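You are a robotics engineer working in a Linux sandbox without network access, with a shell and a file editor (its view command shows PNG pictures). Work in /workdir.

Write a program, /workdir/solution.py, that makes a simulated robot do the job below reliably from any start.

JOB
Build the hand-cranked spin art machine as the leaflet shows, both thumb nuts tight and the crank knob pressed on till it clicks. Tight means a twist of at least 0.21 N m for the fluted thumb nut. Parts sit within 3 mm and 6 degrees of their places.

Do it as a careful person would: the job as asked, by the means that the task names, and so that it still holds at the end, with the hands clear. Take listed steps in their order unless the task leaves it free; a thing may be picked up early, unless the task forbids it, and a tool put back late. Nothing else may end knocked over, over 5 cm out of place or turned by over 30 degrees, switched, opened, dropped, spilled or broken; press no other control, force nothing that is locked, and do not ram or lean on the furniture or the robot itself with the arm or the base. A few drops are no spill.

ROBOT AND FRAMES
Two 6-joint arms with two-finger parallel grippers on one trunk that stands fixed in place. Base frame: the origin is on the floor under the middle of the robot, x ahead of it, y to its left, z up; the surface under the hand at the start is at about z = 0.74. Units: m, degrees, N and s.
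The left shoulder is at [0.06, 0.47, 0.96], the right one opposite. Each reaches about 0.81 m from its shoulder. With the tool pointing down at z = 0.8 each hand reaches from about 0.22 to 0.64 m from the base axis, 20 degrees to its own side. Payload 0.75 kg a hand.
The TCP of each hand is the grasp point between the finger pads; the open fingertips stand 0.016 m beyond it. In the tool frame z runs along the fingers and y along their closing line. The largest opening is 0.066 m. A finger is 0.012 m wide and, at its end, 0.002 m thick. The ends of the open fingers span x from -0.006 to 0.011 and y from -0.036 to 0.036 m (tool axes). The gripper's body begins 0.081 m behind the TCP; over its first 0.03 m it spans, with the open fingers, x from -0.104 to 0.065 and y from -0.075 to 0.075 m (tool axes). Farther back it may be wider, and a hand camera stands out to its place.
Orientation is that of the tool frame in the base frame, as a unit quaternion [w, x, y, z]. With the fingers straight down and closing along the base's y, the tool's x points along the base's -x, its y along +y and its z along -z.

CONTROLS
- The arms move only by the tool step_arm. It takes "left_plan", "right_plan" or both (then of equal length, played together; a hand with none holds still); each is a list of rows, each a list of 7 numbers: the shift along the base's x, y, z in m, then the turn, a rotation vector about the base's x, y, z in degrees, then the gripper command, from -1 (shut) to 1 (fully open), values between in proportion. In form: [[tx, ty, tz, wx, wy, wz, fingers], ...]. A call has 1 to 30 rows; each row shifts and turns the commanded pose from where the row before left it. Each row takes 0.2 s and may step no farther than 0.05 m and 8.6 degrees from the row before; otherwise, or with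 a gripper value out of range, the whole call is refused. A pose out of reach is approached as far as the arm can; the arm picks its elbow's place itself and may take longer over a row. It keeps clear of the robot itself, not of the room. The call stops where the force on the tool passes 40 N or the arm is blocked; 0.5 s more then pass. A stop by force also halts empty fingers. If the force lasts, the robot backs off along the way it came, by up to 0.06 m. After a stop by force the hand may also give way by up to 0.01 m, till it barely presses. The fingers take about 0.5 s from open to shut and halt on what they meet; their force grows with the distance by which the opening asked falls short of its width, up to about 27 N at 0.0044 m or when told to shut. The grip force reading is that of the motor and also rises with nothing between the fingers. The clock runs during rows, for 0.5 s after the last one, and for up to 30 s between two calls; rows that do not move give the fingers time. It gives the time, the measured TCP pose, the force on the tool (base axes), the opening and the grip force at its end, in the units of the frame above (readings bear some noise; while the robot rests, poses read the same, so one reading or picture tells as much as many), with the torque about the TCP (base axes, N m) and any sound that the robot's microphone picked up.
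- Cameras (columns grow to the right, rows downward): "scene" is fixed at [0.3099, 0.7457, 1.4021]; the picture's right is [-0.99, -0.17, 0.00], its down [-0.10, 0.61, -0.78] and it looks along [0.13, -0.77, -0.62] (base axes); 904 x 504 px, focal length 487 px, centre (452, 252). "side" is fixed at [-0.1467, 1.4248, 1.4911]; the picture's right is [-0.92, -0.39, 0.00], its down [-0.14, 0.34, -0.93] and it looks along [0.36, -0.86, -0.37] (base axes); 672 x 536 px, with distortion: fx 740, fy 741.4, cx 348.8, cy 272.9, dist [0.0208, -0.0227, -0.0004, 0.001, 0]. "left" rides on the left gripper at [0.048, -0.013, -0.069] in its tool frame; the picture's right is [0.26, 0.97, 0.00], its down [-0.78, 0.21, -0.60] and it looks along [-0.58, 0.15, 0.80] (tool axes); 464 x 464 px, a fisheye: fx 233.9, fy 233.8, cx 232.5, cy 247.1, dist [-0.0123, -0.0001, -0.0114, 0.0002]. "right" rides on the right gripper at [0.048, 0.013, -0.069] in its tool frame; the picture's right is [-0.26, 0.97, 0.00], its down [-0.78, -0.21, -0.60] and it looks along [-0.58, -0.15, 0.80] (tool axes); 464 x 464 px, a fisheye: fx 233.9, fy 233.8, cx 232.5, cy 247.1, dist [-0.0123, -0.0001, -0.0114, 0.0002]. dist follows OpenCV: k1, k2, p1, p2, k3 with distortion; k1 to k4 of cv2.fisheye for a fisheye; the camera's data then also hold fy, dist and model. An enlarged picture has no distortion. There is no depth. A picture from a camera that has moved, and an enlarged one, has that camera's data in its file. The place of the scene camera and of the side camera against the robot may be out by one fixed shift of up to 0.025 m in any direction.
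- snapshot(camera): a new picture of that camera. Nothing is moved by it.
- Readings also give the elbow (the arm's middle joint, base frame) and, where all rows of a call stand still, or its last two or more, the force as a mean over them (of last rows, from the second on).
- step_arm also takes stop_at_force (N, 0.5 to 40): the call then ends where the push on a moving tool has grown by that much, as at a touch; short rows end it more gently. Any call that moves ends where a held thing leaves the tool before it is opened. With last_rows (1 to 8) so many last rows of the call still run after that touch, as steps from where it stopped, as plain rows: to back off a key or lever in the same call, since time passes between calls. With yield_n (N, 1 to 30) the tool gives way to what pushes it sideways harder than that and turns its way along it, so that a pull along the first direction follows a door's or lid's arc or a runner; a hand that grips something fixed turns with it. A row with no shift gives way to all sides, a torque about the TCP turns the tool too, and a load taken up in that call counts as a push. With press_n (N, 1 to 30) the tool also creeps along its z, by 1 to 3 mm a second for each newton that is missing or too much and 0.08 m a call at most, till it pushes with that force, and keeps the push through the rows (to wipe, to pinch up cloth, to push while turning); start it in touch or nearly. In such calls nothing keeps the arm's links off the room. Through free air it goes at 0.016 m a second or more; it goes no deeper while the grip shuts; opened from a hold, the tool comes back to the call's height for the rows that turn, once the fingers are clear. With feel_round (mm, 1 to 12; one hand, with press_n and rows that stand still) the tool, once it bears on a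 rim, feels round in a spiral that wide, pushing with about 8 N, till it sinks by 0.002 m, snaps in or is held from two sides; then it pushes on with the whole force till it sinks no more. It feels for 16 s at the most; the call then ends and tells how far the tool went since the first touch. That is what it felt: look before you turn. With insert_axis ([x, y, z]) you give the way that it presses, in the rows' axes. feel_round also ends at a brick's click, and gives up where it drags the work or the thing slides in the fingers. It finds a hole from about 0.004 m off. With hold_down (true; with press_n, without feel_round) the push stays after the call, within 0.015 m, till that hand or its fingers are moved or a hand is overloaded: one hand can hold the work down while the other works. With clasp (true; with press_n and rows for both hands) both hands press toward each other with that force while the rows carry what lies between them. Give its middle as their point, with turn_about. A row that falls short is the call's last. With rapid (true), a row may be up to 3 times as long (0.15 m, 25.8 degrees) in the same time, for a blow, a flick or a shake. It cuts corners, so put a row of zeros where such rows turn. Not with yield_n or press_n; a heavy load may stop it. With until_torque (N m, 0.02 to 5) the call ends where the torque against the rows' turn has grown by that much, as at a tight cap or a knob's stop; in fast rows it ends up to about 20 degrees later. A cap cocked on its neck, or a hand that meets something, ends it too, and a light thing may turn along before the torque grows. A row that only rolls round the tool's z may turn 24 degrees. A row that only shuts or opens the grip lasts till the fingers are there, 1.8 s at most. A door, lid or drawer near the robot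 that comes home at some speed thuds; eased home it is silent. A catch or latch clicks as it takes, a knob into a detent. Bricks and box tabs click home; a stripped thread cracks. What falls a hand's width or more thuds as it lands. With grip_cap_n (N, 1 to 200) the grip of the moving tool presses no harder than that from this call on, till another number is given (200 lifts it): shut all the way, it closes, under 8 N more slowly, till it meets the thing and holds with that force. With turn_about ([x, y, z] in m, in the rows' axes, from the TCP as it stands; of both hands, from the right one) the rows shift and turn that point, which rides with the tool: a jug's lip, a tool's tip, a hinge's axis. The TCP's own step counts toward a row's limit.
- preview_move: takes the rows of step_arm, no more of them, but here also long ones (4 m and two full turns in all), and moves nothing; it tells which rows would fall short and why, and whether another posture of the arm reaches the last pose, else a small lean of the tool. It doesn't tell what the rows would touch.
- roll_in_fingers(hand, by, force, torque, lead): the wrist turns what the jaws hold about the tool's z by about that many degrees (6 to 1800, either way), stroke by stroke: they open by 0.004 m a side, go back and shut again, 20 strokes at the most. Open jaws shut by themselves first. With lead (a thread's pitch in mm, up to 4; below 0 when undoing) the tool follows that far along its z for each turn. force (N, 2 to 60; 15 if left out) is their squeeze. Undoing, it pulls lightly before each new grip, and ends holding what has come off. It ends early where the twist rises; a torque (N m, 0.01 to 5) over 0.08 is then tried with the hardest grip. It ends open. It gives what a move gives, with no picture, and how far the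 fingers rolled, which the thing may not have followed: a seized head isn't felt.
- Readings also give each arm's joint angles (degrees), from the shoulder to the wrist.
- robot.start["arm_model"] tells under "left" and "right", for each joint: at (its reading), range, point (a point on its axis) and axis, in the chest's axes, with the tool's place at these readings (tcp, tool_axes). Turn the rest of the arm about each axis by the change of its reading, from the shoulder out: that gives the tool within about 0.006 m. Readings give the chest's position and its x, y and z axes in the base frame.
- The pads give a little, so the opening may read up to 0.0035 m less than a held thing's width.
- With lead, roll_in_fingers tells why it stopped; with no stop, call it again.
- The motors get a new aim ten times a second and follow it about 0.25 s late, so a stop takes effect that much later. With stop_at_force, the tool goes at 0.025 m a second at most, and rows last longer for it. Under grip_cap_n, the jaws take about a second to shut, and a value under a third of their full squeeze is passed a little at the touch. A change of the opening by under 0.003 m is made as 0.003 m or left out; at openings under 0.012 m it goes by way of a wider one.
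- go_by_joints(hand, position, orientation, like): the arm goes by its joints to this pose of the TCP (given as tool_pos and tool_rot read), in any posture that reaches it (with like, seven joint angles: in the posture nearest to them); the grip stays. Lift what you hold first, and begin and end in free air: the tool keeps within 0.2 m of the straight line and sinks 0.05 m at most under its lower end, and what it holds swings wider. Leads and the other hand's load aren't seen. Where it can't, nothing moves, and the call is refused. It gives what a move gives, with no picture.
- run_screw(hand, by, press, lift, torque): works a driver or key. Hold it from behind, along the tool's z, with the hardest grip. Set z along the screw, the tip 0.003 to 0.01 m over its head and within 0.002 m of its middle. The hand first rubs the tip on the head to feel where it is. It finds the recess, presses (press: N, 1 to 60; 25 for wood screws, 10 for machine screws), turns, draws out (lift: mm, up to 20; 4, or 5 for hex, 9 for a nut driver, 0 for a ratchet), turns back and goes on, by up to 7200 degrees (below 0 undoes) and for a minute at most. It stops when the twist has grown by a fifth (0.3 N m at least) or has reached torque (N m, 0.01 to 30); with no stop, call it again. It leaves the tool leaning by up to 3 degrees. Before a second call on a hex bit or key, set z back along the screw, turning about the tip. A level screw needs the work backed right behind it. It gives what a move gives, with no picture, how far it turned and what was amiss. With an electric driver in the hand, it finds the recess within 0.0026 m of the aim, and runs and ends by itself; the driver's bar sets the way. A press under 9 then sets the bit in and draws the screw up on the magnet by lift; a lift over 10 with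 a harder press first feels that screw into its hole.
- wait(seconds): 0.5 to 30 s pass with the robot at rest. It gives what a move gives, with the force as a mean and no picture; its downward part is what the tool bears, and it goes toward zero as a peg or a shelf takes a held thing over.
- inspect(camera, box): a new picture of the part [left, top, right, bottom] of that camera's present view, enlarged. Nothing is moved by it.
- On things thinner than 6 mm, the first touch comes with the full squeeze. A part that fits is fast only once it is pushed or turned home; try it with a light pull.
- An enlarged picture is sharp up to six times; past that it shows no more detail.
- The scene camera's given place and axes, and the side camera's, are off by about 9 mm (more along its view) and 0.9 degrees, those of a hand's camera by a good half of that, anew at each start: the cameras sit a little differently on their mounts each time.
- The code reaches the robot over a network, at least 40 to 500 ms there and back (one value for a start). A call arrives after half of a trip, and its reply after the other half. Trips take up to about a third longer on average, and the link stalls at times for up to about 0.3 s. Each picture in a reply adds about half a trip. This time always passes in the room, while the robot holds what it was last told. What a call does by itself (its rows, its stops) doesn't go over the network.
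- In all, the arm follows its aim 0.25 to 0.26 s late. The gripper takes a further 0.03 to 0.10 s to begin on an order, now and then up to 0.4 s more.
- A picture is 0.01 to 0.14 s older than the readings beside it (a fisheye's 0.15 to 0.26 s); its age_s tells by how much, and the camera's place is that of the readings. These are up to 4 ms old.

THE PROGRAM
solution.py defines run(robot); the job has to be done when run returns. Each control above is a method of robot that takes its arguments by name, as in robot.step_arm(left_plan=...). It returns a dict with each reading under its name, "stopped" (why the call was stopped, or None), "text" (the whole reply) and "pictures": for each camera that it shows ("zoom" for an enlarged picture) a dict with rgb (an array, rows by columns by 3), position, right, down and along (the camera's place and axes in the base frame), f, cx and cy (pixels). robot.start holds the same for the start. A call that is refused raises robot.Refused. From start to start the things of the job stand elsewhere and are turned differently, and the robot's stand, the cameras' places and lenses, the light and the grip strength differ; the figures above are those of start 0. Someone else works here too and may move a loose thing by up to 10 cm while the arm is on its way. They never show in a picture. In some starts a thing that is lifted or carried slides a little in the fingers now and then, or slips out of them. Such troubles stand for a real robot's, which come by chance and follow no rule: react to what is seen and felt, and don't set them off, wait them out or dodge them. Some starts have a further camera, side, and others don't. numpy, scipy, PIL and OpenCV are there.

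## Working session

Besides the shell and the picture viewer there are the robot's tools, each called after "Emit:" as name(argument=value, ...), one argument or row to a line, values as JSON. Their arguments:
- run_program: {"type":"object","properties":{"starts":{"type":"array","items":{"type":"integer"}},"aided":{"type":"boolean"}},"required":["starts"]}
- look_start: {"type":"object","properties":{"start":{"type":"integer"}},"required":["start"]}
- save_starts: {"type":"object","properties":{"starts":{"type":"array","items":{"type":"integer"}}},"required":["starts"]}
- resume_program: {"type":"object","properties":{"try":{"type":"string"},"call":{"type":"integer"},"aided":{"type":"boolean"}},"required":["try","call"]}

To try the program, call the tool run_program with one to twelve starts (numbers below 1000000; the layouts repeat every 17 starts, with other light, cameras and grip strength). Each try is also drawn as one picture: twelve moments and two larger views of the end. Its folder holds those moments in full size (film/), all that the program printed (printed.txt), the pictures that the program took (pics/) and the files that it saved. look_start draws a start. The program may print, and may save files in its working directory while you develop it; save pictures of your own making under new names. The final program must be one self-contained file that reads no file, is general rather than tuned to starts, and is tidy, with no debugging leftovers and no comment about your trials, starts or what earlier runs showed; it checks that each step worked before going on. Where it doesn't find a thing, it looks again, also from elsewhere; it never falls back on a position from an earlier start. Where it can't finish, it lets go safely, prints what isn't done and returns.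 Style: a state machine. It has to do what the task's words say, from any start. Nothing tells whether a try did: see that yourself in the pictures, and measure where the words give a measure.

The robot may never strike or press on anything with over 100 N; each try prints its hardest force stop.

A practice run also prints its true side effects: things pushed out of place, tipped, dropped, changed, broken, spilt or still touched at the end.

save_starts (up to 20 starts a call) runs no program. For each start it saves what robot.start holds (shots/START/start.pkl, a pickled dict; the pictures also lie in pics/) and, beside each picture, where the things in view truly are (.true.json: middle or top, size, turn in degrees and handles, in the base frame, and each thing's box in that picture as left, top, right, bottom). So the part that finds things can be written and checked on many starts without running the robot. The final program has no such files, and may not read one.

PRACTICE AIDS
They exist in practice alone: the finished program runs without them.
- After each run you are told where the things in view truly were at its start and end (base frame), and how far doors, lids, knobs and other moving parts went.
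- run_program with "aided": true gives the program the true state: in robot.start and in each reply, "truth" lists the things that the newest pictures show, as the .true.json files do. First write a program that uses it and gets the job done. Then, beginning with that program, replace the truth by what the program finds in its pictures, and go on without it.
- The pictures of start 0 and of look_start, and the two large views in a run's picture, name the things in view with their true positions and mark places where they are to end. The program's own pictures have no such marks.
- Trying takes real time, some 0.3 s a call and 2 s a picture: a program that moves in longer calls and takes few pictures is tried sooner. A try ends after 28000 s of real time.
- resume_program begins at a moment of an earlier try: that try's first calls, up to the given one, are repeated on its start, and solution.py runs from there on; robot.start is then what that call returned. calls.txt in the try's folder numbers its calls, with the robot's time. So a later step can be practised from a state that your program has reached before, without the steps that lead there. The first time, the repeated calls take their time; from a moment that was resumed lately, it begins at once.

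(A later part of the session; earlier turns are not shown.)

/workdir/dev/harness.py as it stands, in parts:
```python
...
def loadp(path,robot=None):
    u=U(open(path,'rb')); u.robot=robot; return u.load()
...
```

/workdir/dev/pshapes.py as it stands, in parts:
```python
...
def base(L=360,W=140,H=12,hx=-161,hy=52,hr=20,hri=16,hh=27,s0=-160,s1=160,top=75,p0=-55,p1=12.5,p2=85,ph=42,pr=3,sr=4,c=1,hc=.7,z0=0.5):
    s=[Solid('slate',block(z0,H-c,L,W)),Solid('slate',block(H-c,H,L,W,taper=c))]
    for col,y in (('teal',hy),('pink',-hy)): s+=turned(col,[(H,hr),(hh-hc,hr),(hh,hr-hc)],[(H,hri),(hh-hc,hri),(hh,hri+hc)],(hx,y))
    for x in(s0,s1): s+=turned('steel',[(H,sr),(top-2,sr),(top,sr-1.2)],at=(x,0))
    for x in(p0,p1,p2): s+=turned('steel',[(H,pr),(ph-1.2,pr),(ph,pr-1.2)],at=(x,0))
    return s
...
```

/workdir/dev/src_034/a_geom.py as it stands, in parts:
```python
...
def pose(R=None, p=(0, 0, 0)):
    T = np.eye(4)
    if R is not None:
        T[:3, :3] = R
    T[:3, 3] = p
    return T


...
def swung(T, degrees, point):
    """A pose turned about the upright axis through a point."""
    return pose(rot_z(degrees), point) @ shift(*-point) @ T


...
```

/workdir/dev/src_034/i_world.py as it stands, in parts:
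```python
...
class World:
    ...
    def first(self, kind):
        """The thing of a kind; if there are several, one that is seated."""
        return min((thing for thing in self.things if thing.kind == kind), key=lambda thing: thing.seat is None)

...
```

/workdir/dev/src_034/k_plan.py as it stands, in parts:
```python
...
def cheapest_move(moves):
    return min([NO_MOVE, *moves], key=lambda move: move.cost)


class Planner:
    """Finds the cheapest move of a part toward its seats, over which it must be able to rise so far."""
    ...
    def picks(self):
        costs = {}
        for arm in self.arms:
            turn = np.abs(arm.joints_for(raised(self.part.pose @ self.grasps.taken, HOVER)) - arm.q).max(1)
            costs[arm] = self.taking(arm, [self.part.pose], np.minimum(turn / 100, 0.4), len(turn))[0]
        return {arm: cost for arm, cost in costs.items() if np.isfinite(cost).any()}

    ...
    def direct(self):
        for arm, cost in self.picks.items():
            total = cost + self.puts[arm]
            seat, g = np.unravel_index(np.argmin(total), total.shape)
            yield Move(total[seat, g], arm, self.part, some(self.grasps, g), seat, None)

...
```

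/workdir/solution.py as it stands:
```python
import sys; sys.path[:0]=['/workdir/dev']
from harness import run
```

```bash
cd /workdir && cat > dev/q18.py <<'EOF'
from harness import *
import harness
harness.log=lambda *a:None; harness.snap=lambda *a:None
B,name=loadp('/workdir/runs/034_start115/ck/1422.pkl'); W=B.world
h=W.first('cradle'); ax=h.pose[:3,3]
print(yaw(h.pose)-yaw(W.base.pose))
for deg in(26.7,13,6.6,-26.7):
    P_=Planner(W,h,[swung(h.pose,deg,ax)],ignored=W.first('canvas')); print(deg,{a.side:c.min() for a,c in P_.picks.items()},{a.side:c.min() for a,c in P_.puts.items()},cheapest_move(P_.direct()).cost)
EOF
cd dev && python3 q18.py; cd ..; cat dev/usedev.sh; cat dev/harness.py; df -h /workdir | tail -1; du -sh runs
```

```text
153.34723943357326
26.7 {'left': np.float64(1.4620025903333471), 'right': np.float64(2.2050438693395478)} {'left': np.float64(1.5305015176976675), 'right': np.float64(3.9592620443715276)} 2.996560863222708
13 {'left': np.float64(1.4620025903333471), 'right': np.float64(2.2050438693395478)} {'left': np.float64(1.5613285814503204), 'right': np.float64(3.5840451269637104)} 3.0233311717836675
6.6 {'left': np.float64(1.4620025903333471), 'right': np.float64(2.2050438693395478)} {'left': np.float64(1.5762107402572278), 'right': np.float64(5.987241892525133)} 3.038213330590575
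-26.7 {'left': np.float64(1.4620025903333471), 'right': np.float64(2.2050438693395478)} {'left': np.float64(1.6074657576882405), 'right': np.float64(3.7536868582545497)} 3.138575085154788
#!/bin/sh
printf "import sys; sys.path[:0]=['/workdir/dev']\nfrom harness import run\n" > /workdir/solution.py
"""Dev harness: logging, checkpoints, resume. Settings in /workdir/dev/ctl.json: {"resume": [folder, n], "stop": done, "setbacks": n}"""
import sys,os,json,time,io,traceback; sys.path[:0]=['/workdir/src','/workdir/dev']
os.environ.setdefault('OMP_NUM_THREADS','1')
import pickle,resource,re
import l_task, i_world, f_belief, e_vision, g_arm
from l_task import *
cv2.setNumThreads(1)
np.set_printoptions(precision=1,suppress=True,linewidth=250)
REG={**{'S'+k:v for k,v in SHAPES.items()},**{'Q'+k:v for k,v in SQUARES.items()},**{'U'+k:v for k,v in UNDER_SQUARES.items()},'F1':FINGERS[1],'F-1':FINGERS[-1],'palm':PALM,'deck':DECK,'stand':LEAFLET_STAND}
BACK={id(v):k for k,v in REG.items()}
class P(pickle.Pickler):
    def persistent_id(s,o):
        if isinstance(o,Proxy): return 'robot'
        if isinstance(o,View): return ('view',o.white,o.size,o.f,o.middle,o.fisheye,getattr(o,'radii',None) if o.fisheye else None)
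        return BACK.get(id(o))
class U(pickle.Unpickler):
    robot=None
    def find_class(s,m,n): return (s.robot.Refused if s.robot else Halt) if n=='Refused' else super().find_class(m,n)
    def persistent_load(s,k):
        if isinstance(k,tuple):
            v=View.__new__(View); _,v.white,v.size,v.f,v.middle,v.fisheye,v.radii=k; v.angles=np.linspace(0,1.45,3000); return v
        return s.robot if k=='robot' else REG[k]
def loadp(path,robot=None):
    u=U(open(path,'rb')); u.robot=robot; return u.load()
class Halt(Exception): pass
class Proxy:
    def __init__(s,r,n=0): s.r,s.n,s.start,s.Refused,s.t,s.texts=r,n,r.start,r.Refused,0,open('texts.txt','w')
    def __getattr__(s,k):
        f=getattr(s.r,k)
        def g(**a):
            s.n+=1
            try: r=f(**a)
            except s.Refused as e: log('REFUSED',k,e); raise
            s.t=r.get('t',s.t) or s.t
            for p in r.get('pictures',{}).values(): p['n']=s.n
            if 'truth' in r: s.truth=r['truth']
            if k not in('snapshot','inspect'):
                extra=' | '.join(l for l in r['text'].split('\n') if not l.startswith(('left_','right_','chest','t:')))
                print(s.n,k,{x:y for x,y in a.items() if 'plan' not in x},extra,[(x,y) for x,y in r.items() if 'sound' in x],file=s.texts,flush=True)
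                if r.get('stopped') or 'out of reach' in extra or k=='roll_in_fingers' or 'press_n' in a or any(w in extra for w in('heard',)): log('  !',k,re.sub(r"\w+ joints allow[^|]*",'',extra)[:300],[(r[x+'_tool_pos'],r[x+'_force']) for x in SIDES if x+'_plan' in a])
            return r
        return g
LOG=None; R=None; FITS=[]
def log(*a): print('%d %.0fs'%(R.n,R.t),*a,file=LOG,flush=True)
def mm(x): return np.asarray(x)*1e3
def tw(x): return np.r_[x[:3]*1e3,np.degrees(x[3:])]
_v=View.__init__
def vinit(s,p,white=None): _v(s,p,white); s.n=p.get('n',0); s.meta={k:v for k,v in p.items() if k!='rgb'}
View.__init__=vinit
def snap(tag,views,camera,subjects,things):
    FITS.append(dict(n=R.n,tag=tag,views=[(v.n,v.meta,v.white) for v in views],camera=camera,sub=[(t.kind,t.pose,BACK.get(id(t.shape))) for t in subjects],things=[(t.kind,t.pose,BACK.get(id(t.shape))) for t in things if t not in subjects]))
def wrap(cls,name,after,before=None):
    f=getattr(cls,name)
    def g(s,*a,**k):
        b=before(s,*a,**k) if before else None
        r=f(s,*a,**k); after(s,r,b,*a,**k); return r
    setattr(cls,name,g)
def _obs(W,r,b,arm,views,subs):
    if subs:
        log('  obs',arm.side[0],'d',tw(difference(arm.hand,b)),' '.join('%s%s:%.0f'%('' if t in r else '~',t.kind,t.score*100) for t in subs)); snap('obs',views,arm.camera,subs,W.scene(arm))
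wrap(World,'observe',_obs,lambda W,arm,v,s:arm.hand)
def _hold(W,r,b,arm,views):
    d=difference(inv(arm.grasp),inv(b)); log('  hold',r,'%.0f'%(arm.held.score*100),'moved(tool)',tw(d),'open %.1f'%(arm.opening*1e3)); sc=W.scene(arm); snap('hold',views,arm.camera,[arm.held],sc)
wrap(World,'check_hold',_hold,lambda W,arm,v:arm.grasp)
wrap(World,'discover',lambda W,r,b,arm,k:log('  found',[(t.kind,round(t.score*100),tuple(np.round(t.middle*1e3).astype(int).tolist()),round(tilt(t.pose)),*'P'*t.propped) for t in r],'missing',W.missing(),*(('truth',truth_of(BB[0].step.kind)) if W.fallen else ())) or snap('disc',[arm.view],arm.camera,[],W.scene(arm)))
wrap(World,'find_square',lambda W,r,b,arm,g:log('  square',r,'%.1f'%g.square,'vs base %.1f'%((yaw(g.pose)+g.square-yaw(W.base.pose)+45)%90-45)))
wrap(World,'look',lambda W,r,b,arm:[log('  doubted',t.kind,mm(t.pose[:2,3])) for t in W.things if t.doubted and t not in b],lambda W,arm:[t for t in W.things if t.doubted])
wrap(World,'find_leaflet',lambda W,r,b,arm:log('  leaflet',W.leaflet and mm(W.leaflet.pose[:2,3]-W.base.pose[:2,3])))
wrap(Arm,'calibrate_mount',lambda a,r,b:log('  mount',r))
wrap(Arm,'home_in',lambda a,r,b,goal,point,*x,**k:R.n>b and log('  home %.1f in %d'%(r*1e3,R.n-b),tw(difference(a.hand@shift(*point),goal@shift(*point)))),lambda a,*x,**k:R.n)
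def off(B): return tw(difference(B.arm.hand@inv(B.arm.grasp),B.goal))
wrap(Builder,'sink',lambda B,r,b,h,*x,**k:log('  sink to %.1f'%(h*1e3),off(B)))
TR=[]
wrap(Arm,'nudge',lambda a,r,b,*x,**k:a.held and BB and TR.append('(%.1f %.1f|%.1f)'%tuple(off(BB[0])[:3])))
BB=[]
wrap(Builder,'feed',lambda B,r,b,h,*x,**k:log('  feed to %.1f'%(h*1e3),r,''.join(TR),off(B)[3:],'F',B.arm.force),lambda *a,**k:TR.clear())
def _mv(B,m,b):
    if m.part: log('  plan %.1f'%m.cost,m.arm.side,m.part.kind,mm(m.part.pose[:2,3]),'lean %.0f'%(180-tilt(m.part.pose@m.grasp.taken)),'seat' if m.spot is None else 'spot %s tilt %.0f'%(mm(m.spot[:2,3]),tilt(m.spot)),'cpu %.1f'%(time.process_time()-b))
wrap(Builder,'best_move',_mv,lambda B:time.process_time())
wrap(Arm,'roll',lambda a,r,b,d,*x,**k:d>0 and log('  roll %.0f -> %.1f twist %.2f open %.1f'%(d,a.rolled,a.twist,a.opening*1e3),mm(apply(a.hand,ON_AXIS)-BB[0].goal[:3,3])))
wrap(World,'find_turn',lambda W,r,b,arm,w,ri,an:log('  turn',w.kind,r,'%.1f'%wrapped(yaw(w.pose)-yaw(W.base.pose),180)))
wrap(Arm,'follow',lambda a,r,b,*x,**k:a.asked==0 and not a.held and a.force[2]>7 and log('  push',mm(apply(a.hand,(0,0,TIP))),a.force))
wrap(Builder,'twist_home',lambda B,r,b:log('  twisted',r,'%.2f'%B.arm.twist))
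wrap(Arm,'take_aim',lambda a,r,b:b and log('  aim',a.side),lambda a:a.astray)
wrap(Builder,'push',lambda B,r,b,p,w:log('  PUSH',p.kind,w and (w[0].side,mm(w[2]),'lean %.0f'%(180-tilt(p.pose@w[1])),p.doubted)))
wrap(Builder,'ease',lambda B,r,b:log('  EASE',B.spin))
_fa=e_vision.fit_alone
def fa(views,camera,thing,things,root,rounds=4):
    b=thing.pose; r=_fa(views,camera,thing,things,root,rounds); log('  alone',thing.kind,'%.0f'%(r.overall*100),tw(difference(thing.pose,b))); snap('alone',views,camera,[thing],things); return r
l_task.fit_alone=fa
Thing.propped=False
def truth_of(kind):
    name={'bush':'bush','pillar':'pillar','bridge':'bridge','teal bottle':'bottle','pink bottle':'bottle','canvas':'mini canvas','cradle':'cradle'}.get(kind,kind); T=getattr(R,'__dict__',{}).get('truth') or []
    T=T.get('things',T) if isinstance(T,dict) else T
    return [(np.round(mm(t['centre'])).astype(int).tolist(),t['yaw'],t['tilt']) for t in T if name in t['name']]
def inject(B,rng):
    arm=B.arm; play=arm.play
    def p(rows,**o):
        del arm.play; k=int(rng.integers(2,max(min(len(rows),9),2)+1)); rows=np.array(rows)[:k+2][-30:] if len(rows)<=30 else np.array(rows)[:min(k+2,30)]; k=min(k,len(rows)-1)
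        g=np.r_[np.full(k,-1.),np.full(len(rows)-k,min(1,2*(arm.opening+.008)/OPEN-1))]
        arm.read(R.step_arm(**{arm.side+'_plan':np.c_[rows,g].tolist()})); arm.read(R.step_arm(**{arm.side+'_plan':[[0,0,0,0,0,0,1 if arm.opening>.05 else g[-1]]]})); arm.aim,arm.way,arm.astray=forward(arm.side,arm.q)[0],np.zeros(6),True
        arm.own_things(); log('DROP',arm.held.kind,k,mm(arm.held.middle)); raise Stopped('injected')
    arm.play=p
def run(robot):
    global LOG,R
    ctl=json.load(open('/workdir/dev/ctl.json')); LOG=open('log.txt','w'); os.makedirs('ck',exist_ok=True); R=Proxy(robot)
    if ctl.get('resume') and robot.start.get('t',0)>0:
        folder,n=ctl['resume'][os.getcwd().split('start')[-1]]; R.n=n; B,name=loadp('/workdir/runs/%s/ck/%d.pkl'%(folder,n),R); state=getattr(B,name); B.tight=getattr(B,'tight',False); [setattr(a,'clicked',getattr(a,'clicked',False)) for a in B.world.arms.values()]; exec(ctl.get('exec',''),globals(),{'B':B})
        if ctl.get('state'): state=getattr(B,ctl['state'])
    else: B=Builder(R); state=B.calibrate
    start=int(os.getcwd().split('start')[-1]); rng=np.random.default_rng(start+ctl.get('seed',0)); dropped=set(); lo,hi,prob=ctl.get('drops',{}).get(str(start),(0,0,0))
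    BB.append(B); setbacks=0; t0=time.time()
    try:
        while state:
            name=state.__name__
            if ctl.get('nonuts') and B.done in(9,10) and name=='choose': B.done=11
            if name in('choose','insert','tighten','press','release','take','survey','check','finish'): P(open('ck/%d.pkl'%R.n,'wb')).dump((B,name))
            if B.done>=ctl.get('stop',99) or hi and B.done>hi: break
            if B.tries['in vain']>=ctl.get('searches',9) or B.world.setbacks>=ctl.get('setbacks',99) or name=='give_up' and hi:
                if hi and B.done in(9,10,11,12,15,16) and not B.arm.held and name in('choose','give_up'): log('SETBACK SKIP',B.step.kind); B.begin(B.done+1); state=B.choose; continue
                if name!='recover': break
            if name=='carry' and lo<=B.done<=hi and B.done not in dropped and B.move.spot is None:
                dropped.add(B.done)
                if rng.random()<prob and not B.arm.astray and all(a.parked or a is B.arm for a in B.world.arms.values()): inject(B,rng)
            log(name.upper(),B.done,B.step.kind)
            try: state=state()
            except (Setback,robot.Refused,np.linalg.LinAlgError) as e:
                log('SETBACK',e); B.trouble,state=e,B.recover; setbacks+=1
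    except Exception: log('CRASH',traceback.format_exc())
    log('END done',B.done,'real %.0f cpu %.0f rss %d'%(time.time()-t0,time.process_time(),resource.getrusage(0).ru_maxrss/1024)); pickle.dump(FITS,open('fits.pkl','wb'))
/dev/vda        252G  9.7G   72G  12% /
8.1G	runs
```

```bash
cd /workdir && cat src/k_plan.py
```

```text
from j_space import *


# ---------------------------------------------------------------- choosing grasps and places

ON_AXIS = np.array([-Arm.FINGER_FRAME[0, 3], 0, PAD[2]])
LINE_OF_SIGHT = unit([-0.048, 0, 0.081])
ANY_WAY, LENGTHWISE = range(0, 360, 15), (0, 180)
LEANS = (0, 4, 8, 14, 20, 24, 28, 31, 35, 40, 45, 55, 65, 75, 90, 105, 120)
HOVER, ASLANT = 0.05, 20
TIGHT, AWKWARD = 6.0, 10.0
# Where a part may be held (mm): x and the height of the finger tips, its width there, the headings, a cost.
HOLDS = {"bush": [(0, 1.5, 19.9, ANY_WAY, 0)],
         "pillar": [(0, 22, 18, ANY_WAY, 0)],
         "crank gear": [(0, 13, 21.7, ANY_WAY, 0)],
         "double gear": [(0, 19.5, 21.8, ANY_WAY, 0)],
         "spindle gear": [(0, 19.5, 21.9, ANY_WAY, 0)],
         "bridge": [(-3, 1.5, 45.2, LENGTHWISE, 0), (SPINDLE_X, 9.8, 28, ANY_WAY, 1.0)],
         "nut": [(0, 5, 30, ANY_WAY, 0)],
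         "teal bottle": [(0, 65, 18.8, ANY_WAY, 0)],
         "pink bottle": [(0, 65, 18.8, ANY_WAY, 0)],
         "bowl": [(0, 7.7, 36.4, ANY_WAY, 0)],
         "cradle": [(0, 9, 57.4, LENGTHWISE, 0)],
         "canvas": [(0, 4, 49.6, LENGTHWISE, 0)],
         "ring": [(76.85, 5, 19.7, ANY_WAY, 0)],
         "crank arm": [(0, 3, 27.7, (-30, -15, 0, 15, 30, 150, 165, 180, 195, 210), 0), (CRANK_THROW, 12, 7.9, ANY_WAY, 2.0)],
         "knob": [(0, 6, 21.6, ANY_WAY, 0)]}
# Further lines across a part that does not stand upright (mm): their middle, their axis, the width along them.
SPARE_HOLDS = {"bush": [((0, 0, 4), 2, 8)],
               "pillar": [((0, 0, 20.5), 2, 41)],
               "crank gear": [((46, 0, 4), 2, 8)],
               "double gear": [((0, 0, 2), 1, 38.5), ((41, 0, 13), 2, 8)],
               "spindle gear": [((0, 0, 42), 1, 15.9)],
               "bridge": [((-3, 0, 4), 1, 45.2)],
               "nut": [((0, 0, 12), 1, 30), ((0, 0, 9.9), 2, 19.8)],
               "teal bottle": [((0, 0, 40), 1, 29.8)],
               "pink bottle": [((0, 0, 40), 1, 29.8)],
               "bowl": [((80.1, 0, 40), 0, 3.6)],
               "cradle": [((0, 0, 17), 1, 57.4), *(((0, y, 15), 2, 4) for y in (-24, 24))],
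               "canvas": [((0, 0, 8), 1, 49.6), ((40, 0, 8), 1, 49.6), *(((0, y, 8), 2, 16) for y in (-12, 12))],
               "ring": [((76.85, 0, 8.5), 0, 19.7), ((81, 0, 8), 2, 16)],
               "crank arm": [((0, 0, 7), 1, 27.7), ((24, 0, 4.85), 2, 9.7)],
               "knob": [((0, 0, KNOB_TOP / 2), 2, KNOB_TOP), ((0, 0, 27), 1, 24.6)]}
Grasps = collections.namedtuple("Grasps", "taken held width cost spare")


def opening_for(width):
    return np.minimum(width + 0.014, OPEN)


def some(grasps, chosen):
    return Grasps(*(column[chosen] for column in grasps))


def plain_grasps(kind):
    """Hand poses in a part's frame. A flat-sided part can be taken aslant, and then lines up with the pads."""
    for x, height, width, headings, cost in HOLDS[kind]:
        points, tips = hand_points(opening_for(width / 1e3))
        for lean in sorted({*LEANS, *(-lean for lean in LEANS)}):
            slant = np.radians(abs(lean))
            pad = ON_AXIS if kind == "nut" else PAD
            up = height / 1e3 + 0.004 * np.cos(slant) + 0.005 * np.sin(slant)
            for k, heading in enumerate(headings):
                middle = rot_z(heading) @ (0, x / 1e3, up) if kind == "ring" else np.array([x / 1e3, 0, up])
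                grasp = pose(tool_rotation(heading, lean), middle) @ shift(*-pad)
                if k == 0 or kind in OBLONG:
                    free = SHAPES[kind].distance(apply(grasp, points[~tips])).min() > 0.003
                price = cost + min(abs(lean) / 60, 1) ** 2 + min(abs(lean) / 38, 1.3) ** 4 * (kind != "knob")
                if kind == "bridge":
                    price += abs(x * np.sin(np.radians(heading))) / 30
                for cant in (0, -4, 4, -8, 8)[:free * (5 if kind in ("cradle", "canvas") else 1)]:
                    taken = pose(rot([np.radians(cant), 0, 0]), middle + abs(cant) * 2e-4 * UP) @ shift(*-middle) @ grasp
                    yield taken, grasp, width / 1e3, price + abs(cant) / 4, False


def spare_grasps(kind):
    """Hand poses all round the spare lines."""
    for middle, axis, width in SPARE_HOLDS[kind]:
        points = np.vstack([hand_points(opening)[0] for opening in (opening_for(width / 1e3), width / 1e3 + 0.004)])
        axial = axis == 2 and middle[:2] == (0, 0)
        for side, angle in itertools.product((-1, 1), np.radians(np.arange(0, 360, 7.5))):
            closing = side * np.eye(3)[axis]
            along = rot(angle * closing) @ np.eye(3)[axis - 1]
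            grasp = pose(np.array([np.cross(closing, along), closing, along]).T, np.array(middle) / 1e3) @ shift(*-PAD)
            if SHAPES[kind].distance(apply(grasp, points)).min() > 0.0005:
                for heading in (0,) if axial or kind in OBLONG else ANY_WAY:
                    yield *[pose(rot_z(heading)) @ grasp] * 2, width / 1e3, 1.0 if axial else 3.0, True


@functools.lru_cache(None)
def grasps_of(kind, aslant):
    found = [*plain_grasps(kind), *(spare_grasps(kind) if aslant else ())]
    return Grasps(*(np.array(column) for column in zip(*found)))


def backed(hand, distance):
    """A pose from which the open fingers get to this one without touching what they are to take."""
    return shift(*distance * unit(UP - hand[2, 1] * hand[:3, 1])) @ hand


def withdrawn(hand, part):
    """A pose in which the fingers are out from under a part that topples."""
    return hand @ shift(z=-0.05 - 0.4 * min(part.shape.radius, 0.1))


def unfit(kind, grasps):
    """What speaks against seating a part with each grasp: a nut turns best upright, and a knob seen end on hides its mouth."""
    lean = np.degrees(np.arccos(np.clip(-grasps.held[:, 2, 2], -1, 1)))
    if kind == "nut":
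        return np.where((lean < 9) & ~grasps.spare, lean / 2, np.inf)
    return np.where(grasps.spare, np.inf, 0) + 2.0 * (kind == "knob") * (grasps.held[:, 2, :3] @ LINE_OF_SIGHT < -0.94)


def strain(arm, hands, reach=MAX_REACH):
    """A cost for each hand pose: infinite where the arm can't take it, large where it is awkward."""
    q, out = arm.joints_for(hands), arm.reach(hands)
    length = np.linalg.norm(out, axis=1)
    possible = ((q > JOINT_LOW) & (q < JOINT_HIGH)).all(1) & (length < reach) \
        & (np.linalg.norm(out[:, :2], axis=1) > 0.14) & (hands[:, 2, 2] < -0.4)
    cost = 1 + hands[:, 2, 2] + 0.3 * np.clip((length - 0.565) / 0.03, 0, 2) ** 3 + 0.1 * (q[:, 5] / 120) ** 2 \
        + 0.3 * (q[:, 3] / 60) ** 2
    return np.where(possible, cost, np.inf)


def rate(space, arm, places, grasps, widths, rise, reach=MAX_REACH):
    """The cost of each grasp at each place of the part, where the hand must also be able to rise."""
    hands = (np.array(places)[:, None] @ grasps).reshape(-1, 4, 4)
    widths = np.tile(widths, len(places))
    cost = strain(arm, hands, reach) + strain(arm, raised(hands, rise), FULL_REACH)
    for width in np.unique(widths):
        rows = np.flatnonzero(np.isfinite(cost) & (widths == width))
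        _, first, same = np.unique(np.rint(hands[rows, :3].reshape(-1, 12) * 2e3), axis=0, return_index=True, return_inverse=True)
        if len(rows):
            cost[rows] += space.crowding(hands[rows[first]], opening_for(width))[same.ravel()]
    return cost.reshape(len(places), len(grasps))


# One arm takes a part with one grasp and brings it to one of its seats, or else to a spot on the table,
# where it may be left to topple.
Move = collections.namedtuple("Move", "cost arm part grasp seat spot topples", defaults=[False])
NO_MOVE = Move(np.inf, *[None] * 5)


def cheapest_move(moves):
    return min([NO_MOVE, *moves], key=lambda move: move.cost)


class Planner:
    """Finds the cheapest move of a part toward its seats, over which it must be able to rise so far."""

    DETOUR = 2.0

    def __init__(self, world, part, seats=(), seat_costs=0.0, rise=HOVER, ignored=None):
        grasps = grasps_of(part.kind, tilt(part.pose) > ASLANT)
        whim = 0.3 * min(world.setbacks, 6) * np.random.default_rng(world.setbacks).random(len(grasps.cost))
        for hand in world.shunned:
            apart = (part.pose @ grasps.taken - hand)[:, :3] * (1, 1, 1, 20)
            whim += 4 * (np.linalg.norm(apart, axis=(1, 2)) < 0.7)
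        self.world, self.part, self.grasps = world, part, grasps._replace(cost=grasps.cost + whim)
        self.space, self.arms = Space(world, part, ignored), list(world.arms.values())
        self.puts = {arm: 1.5 * rate(self.space, arm, seats, grasps.held, grasps.width, rise) + unfit(part.kind, grasps)
                     + np.reshape(seat_costs, (-1, 1)) for arm in self.arms if len(seats)}

    def taking(self, arm, places, extra, count):
        """For places where the part rests alike: the cost of each grasp on top of its extra, for so many cheap ones."""
        _, across, along = (places[0] @ self.grasps.held)[:, 2, :3].T
        price = np.where(along < -0.4, self.grasps.cost + extra + 5 * np.clip(np.abs(across) / 0.1 - 2.5, 0, 1), np.inf)
        chosen, cost = cheapest(price + 2 * along, count), np.full((len(places), len(price)), np.inf)
        grasps = some(self.grasps, chosen)
        cost[:, chosen] = rate(self.space, arm, places, grasps.taken, grasps.width, HOVER, FULL_REACH) + price[chosen]
        return cost

    def picks(self):
        costs = {}
        for arm in self.arms:
            turn = np.abs(arm.joints_for(raised(self.part.pose @ self.grasps.taken, HOVER)) - arm.q).max(1)
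            costs[arm] = self.taking(arm, [self.part.pose], np.minimum(turn / 100, 0.4), len(turn))[0]
        return {arm: cost for arm, cost in costs.items() if np.isfinite(cost).any()}

    @property
    def trouble(self):
        """The cost of the easiest grasp."""
        return min([np.inf, *(cost.min() for cost in self.picks.values())])

    def direct(self):
        for arm, cost in self.picks.items():
            total = cost + self.puts[arm]
            seat, g = np.unravel_index(np.argmin(total), total.shape)
            yield Move(total[seat, g], arm, self.part, some(self.grasps, g), seat, None)

    def best(self):
        moves = list(self.direct())
        if self.picks and cheapest_move(moves).cost > min(puts.min() for puts in self.puts.values()) + self.DETOUR + 0.5:
            for spots in self.spots():
                onward = np.min([self.taking(arm, spots, self.puts[arm].min(0), 150).min(1) for arm in self.arms], 0)
                moves += self.detours(spots, onward)
        return cheapest_move(moves)

    def aside(self, point, distance):
        """The cheapest move that takes the part well away from a point, to where it is easily had."""
        moves = []
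        for spots in self.spots(point, distance) if self.picks else ():
            moves += self.detours(spots, np.min([self.taking(arm, spots, 0, 50).min(1) for arm in self.arms], 0))
        return cheapest_move(moves)

    def detours(self, spots, onward):
        """For each arm the best move to one of the spots, with the cost of the way onward from there."""
        for arm, cost in self.picks.items() if np.isfinite(onward).any() else ():
            far = np.linalg.norm(spots[:, :2, 3] - shoulder(arm.side)[:2], axis=1)
            grasps = some(self.grasps, cheapest(cost))
            for count in (80, 500):
                near = cheapest(onward + 5 * np.maximum(far - 0.5, 0), count)
                total = cost[cheapest(cost)] + rate(self.space, arm, spots[near], grasps.held, grasps.width, HOVER) + onward[near, None]
                if total.min() < cost.min() + onward.min() + 3:
                    break
            spot, g = np.unravel_index(np.argmin(total), total.shape)
            yield Move(total[spot, g] + self.DETOUR, arm, self.part, some(grasps, g), None, spots[near][spot])

    def turning_over(self):
        """Moves that hold the part over the table as near to upright as the hand can lean, and let it topple."""
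        shape, spots = self.part.shape, next(self.spots(room=1.8), np.zeros((0, 4, 4)))
        back = -self.grasps.held[:, :3, 2]
        slant = np.degrees(np.arccos(np.clip(back[:, 2], -1, 1)))
        for arm, cost in self.picks.items() if len(spots) else ():
            near = spots[np.argsort(np.linalg.norm(spots[:, :2, 3] - shoulder(arm.side)[:2], axis=1))[:len(spots) // 2 + 1:12], :3, 3]
            order = np.argsort(cost + slant / 6)[:np.isfinite(cost).sum()]
            _, distinct = np.unique(np.rint(self.grasps.held[order, 2] * (50, 50, 50, 500)), axis=0, return_index=True)
            for g, lean in itertools.product(order[np.sort(distinct)][:16], (40, 50, 58, 65)):
                left = max(slant[g] - lean, 0)
                R = rot(np.radians(left) * unit(np.cross(back[g], UP)))
                rest = pose(R, -R @ shape.centre * (1, 1, 0) - (shape.points @ R[2]).min() * UP)
                places = [pose(rot_z(angle), spot) @ rest for spot in near for angle in range(0, 360, 30)]
                if left < min(tilt(self.part.pose) - 30, 110):
                    held, width = self.grasps.held[[g]], self.grasps.width[[g]]
                    total = cost[g] + rate(self.space, arm, places, held, width, HOVER)[:, 0] \
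                        + np.minimum(rate(self.space, arm, places, withdrawn(held, self.part), width, 0, FULL_REACH)[:, 0] / 4, 6)
                    yield Move(total.min() + left / 10 + max(left - 78, 0) + 2 * self.DETOUR, arm, self.part, some(self.grasps, g),
                               None, places[np.argmin(total)], left > 0)

    def spots(self, shunned=UP, distance=0.0, room=1.0):
        """Poses of the part on the table, clear of all else and near to both arms: upright, then lying as it does."""
        part, base = self.part, self.world.base.pose[:2, 3]
        grid = np.mgrid[-0.17:0.26:0.03, -0.6:0.61:0.03].reshape(2, -1).T + base
        grid = grid[np.linalg.norm(grid - shunned[:2], axis=1) > distance]
        outline = part.shape.points[::len(part.shape.points) // 150 + 1]
        outline = outline * np.where(np.arange(len(outline)) % 2, 1, room)[:, None]
        lying = pose(part.pose[:3, :3], (0, 0, -(part.shape.points @ part.pose[2, :3]).min()))
        for rest, count in ((np.eye(4), 400 if part.kind in OBLONG else 200), (lying, 1000))[:2 if tilt(lying) > 20 else 1]:
            spots = np.array([pose(rot_z(angle), (*place, TABLE_Z)) @ rest for place in grid
                              for angle in (ANY_WAY if count > 200 else range(0, 360, 90))])
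            shadows = shift(z=TABLE_Z + 0.023) @ np.diag([1, 1, 0, 1]) @ spots
            nearest = (spots[:, 0, :3] @ outline.T).min(1) + spots[:, 0, 3]
            spots = spots[(self.space.intrusion(shadows, outline, WIDE).max(1) < 0) & (nearest > max(base[0] - 0.2, 0.22))]
            far = np.max([np.linalg.norm(spots[:, :2, 3] - shoulder(side)[:2], axis=1) for side in SIDES], 0)
            if len(spots):
                yield spots[np.argsort(far + np.random.default_rng(len(spots)).uniform(0, 0.15, len(spots)))[:count]]


def cheapest(costs, count=100):
    return np.isfinite(costs) & (costs <= np.sort(costs)[:count][-1])


def plan(world, parts, seats, seat_costs, rise):
    """The best next move toward seating one of the parts. That may be to take a neighbour out of the way."""
    planners = [Planner(world, part, seats, seat_costs, rise) for part in parts]
    best = cheapest_move(planner.best() for planner in planners)
    for planner in planners if best.cost > AWKWARD else ():
        best = cheapest_move([best, *planner.turning_over()]) if tilt(planner.part.pose) > ASLANT else best
    for part in parts if best.cost > TIGHT else ():
        for other in world.certain:
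            gap = np.linalg.norm(other.middle - part.middle) - other.shape.radius - part.shape.radius
            if other is not part and other.kind in KIT and other.seat is None and gap < 0.08:
                cost = Planner(world, part, seats, seat_costs, rise, other).best().cost
                if cost + Planner.DETOUR < best.cost:
                    mover = Planner(world, other)
                    for room, fine in ((0.15, 0), (gap + part.shape.radius + 0.04, 2)):
                        aside = mover.aside(part.middle, room + other.shape.radius)
                        best = cheapest_move([best, aside._replace(cost=aside.cost + cost + fine)])
    if best is NO_MOVE:
        return cheapest_move(planner.aside(planner.part.middle, 0.05) for planner in planners)
    return best


def clearing(world):
    """A move that takes a loose part out of a corner which the bowl and the bottles are about to make."""
    later = copy.copy(world)
    later.things = world.things + [Thing(kind, world.base.pose @ shift(*np.array(at) / 1e3)) for kind, at in (
        ("teal bottle", (-STUD_X, HOLDER_Y, PLATE_TOP)), ("pink bottle", (-STUD_X, -HOLDER_Y, PLATE_TOP)),
        ("bowl", (SPINDLE_X, 0, BRIDGE_TOP)), ("ring", (SPINDLE_X, 0, BRIDGE_TOP + RING_FOOT)))]
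    tower = later.things[-1].middle
    for kind in ("knob", "crank arm", "canvas", "cradle"):
        for part in world.loose(kind):
            if np.linalg.norm((part.middle - tower)[:2]) < 0.25:
                now = Planner(world, part)
                if Planner(later, part).trouble > max(now.trouble + 1, 2.5):
                    yield now.aside(tower, 0.25)


def touching(world, space, places, rise=0.0, lean_cost=0.0):
    """The cost, the arm and the hand's pose in a frame, with the shut finger tips at its origin in each of its places."""
    touches = np.array([pose(tool_rotation(heading, lean), rise * np.sin(np.radians(abs(lean))) * UP) @ shift(-PAD[0], 0, -TIP)
                        for heading in ANY_WAY for lean in range(-32, 33, 4)])
    offers = [(rate(space, arm, places, touches, np.full(len(touches), -0.014), HOVER).sum(0) + lean_cost * (1 + touches[:, 2, 2]), arm)
              for arm in world.arms.values()]
    costs, arm = min(offers, key=lambda offer: offer[0].min())
    return costs.min(), arm, touches[np.argmin(costs)]


def towing(world, bridge):
    """For a bridge out of reach: an arm, a pose with the shut fingers in the crank's hole, and the shift to make."""
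    space = Space(world, bridge)
    outline = bridge.shape.points * (1, 1, 0) + 0.007 * UP
    pulls = np.arange(0.01, 0.15, 0.01)
    free = space.intrusion(np.array([bridge.pose @ shift(x=pull) for pull in pulls]), outline[outline[:, 0] > 0.17], FAIR).max(1) < 0
    pull = pulls[np.logical_and.accumulate(free)].max(initial=0.03)
    hole = shift(CRANK_X / 1e3, 0, 0.0025)
    cost, arm, hook = touching(world, space, [bridge.pose @ hole, bridge.pose @ shift(x=pull) @ hole], 0.0035)
    return (arm, hole @ hook, pull * bridge.pose[:3, 0]) if np.isfinite(cost) else None


def shoving(world, part):
    """For a part that can't be gripped: an arm, a pose of the shut fingers behind it, and a shift into the open."""
    planner, whole, points = Planner(world, part), Space(world), part.points[::len(part.points) // 200 + 1]
    near = [thing for thing in world.certain
            if thing is not part and np.linalg.norm(thing.middle - part.middle) < thing.shape.radius + part.shape.radius + 0.13]

    def gap(slide):
        return min([0.002, *(thing.shape.distance(apply(inv(thing.pose), points + slide)).min() for thing in near)])
    least, offers = gap(0) - 0.002, [(np.inf, None)]
    for way in (rot_z(angle)[:, 0] for angle in ANY_WAY):
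        lengths = np.array(list(itertools.takewhile(lambda length: gap(length * way) > least, np.arange(0.01, 0.125, 0.01))))[2::3]
        if not len(lengths):
            continue
        ends = [shift(*length * way) @ part.pose for length in lengths]
        costs = np.min([planner.taking(arm, ends, 0, 80).min(1) for arm in planner.arms], 0) + 10 * lengths
        slide = lengths[np.argmin(costs)] * way
        tips = part.middle + np.outer(np.arange(-part.shape.radius - 0.02, part.shape.radius, 0.004), way)
        tips[:, 2] += whole.intrusion(np.eye(4)[None], tips, FAIR)[0] - 0.002
        walls = np.min([part.shape.distance(apply(inv(part.pose), tips + ahead * way + 0.003 * UP))
                        for ahead in np.arange(0.01, 0.017, 0.002)], 0) < 0
        for tip in tips[walls][:2 * np.isfinite(costs).any()]:
            cost, arm, touch = touching(world, planner.space, [shift(*tip + share * slide) for share in (0, 0.5, 1.1)], 0.004, 10)
            hand = shift(*tip) @ touch
            offers.append((cost + costs.min() + whole.crowding(hand[None], 0.0)[0] / 3, (arm, inv(part.pose) @ hand, slide + 0.008 * way)))
    return min(offers, key=lambda offer: offer[0])[1]


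def pressing(world, knob):
    """An arm and a pose in the knob's frame in which its shut finger tips stand on the knob."""
    top = shift(z=KNOB_TOP / 1e3)
    cost, arm, touch = touching(world, Space(world, knob), [knob.pose @ top], 0.005, 20)
    if np.isinf(cost):
        raise Setback("the knob can't be reached")
    return arm, top @ touch


def viewpoint(space, arm, point, distance, heading, lean=0):
    """The free hand pose nearest to this heading and lean from which the camera looks at the point."""
    ways = np.mgrid[-90:91:15, 0:51:5].reshape(2, -1).T
    behind = unit([-0.08, 0, 1]) * distance + arm.mount[:3, 3]
    hands = np.array([pose(tool_rotation(heading + turn, slant), point) @ shift(*-behind) for turn, slant in ways])
    cost = np.isinf(strain(arm, hands) + space.crowding(hands, OPEN)) * 1e9 + (ways[:, 0] / 2) ** 2 + (ways[:, 1] - lean) ** 2
    return hands[np.argmin(cost)] if cost.min() < 1e9 else None
```

```bash
cd /workdir && cp -r src dev/src_035 && sh dev/usedev.sh
```

```text
(no output)
```

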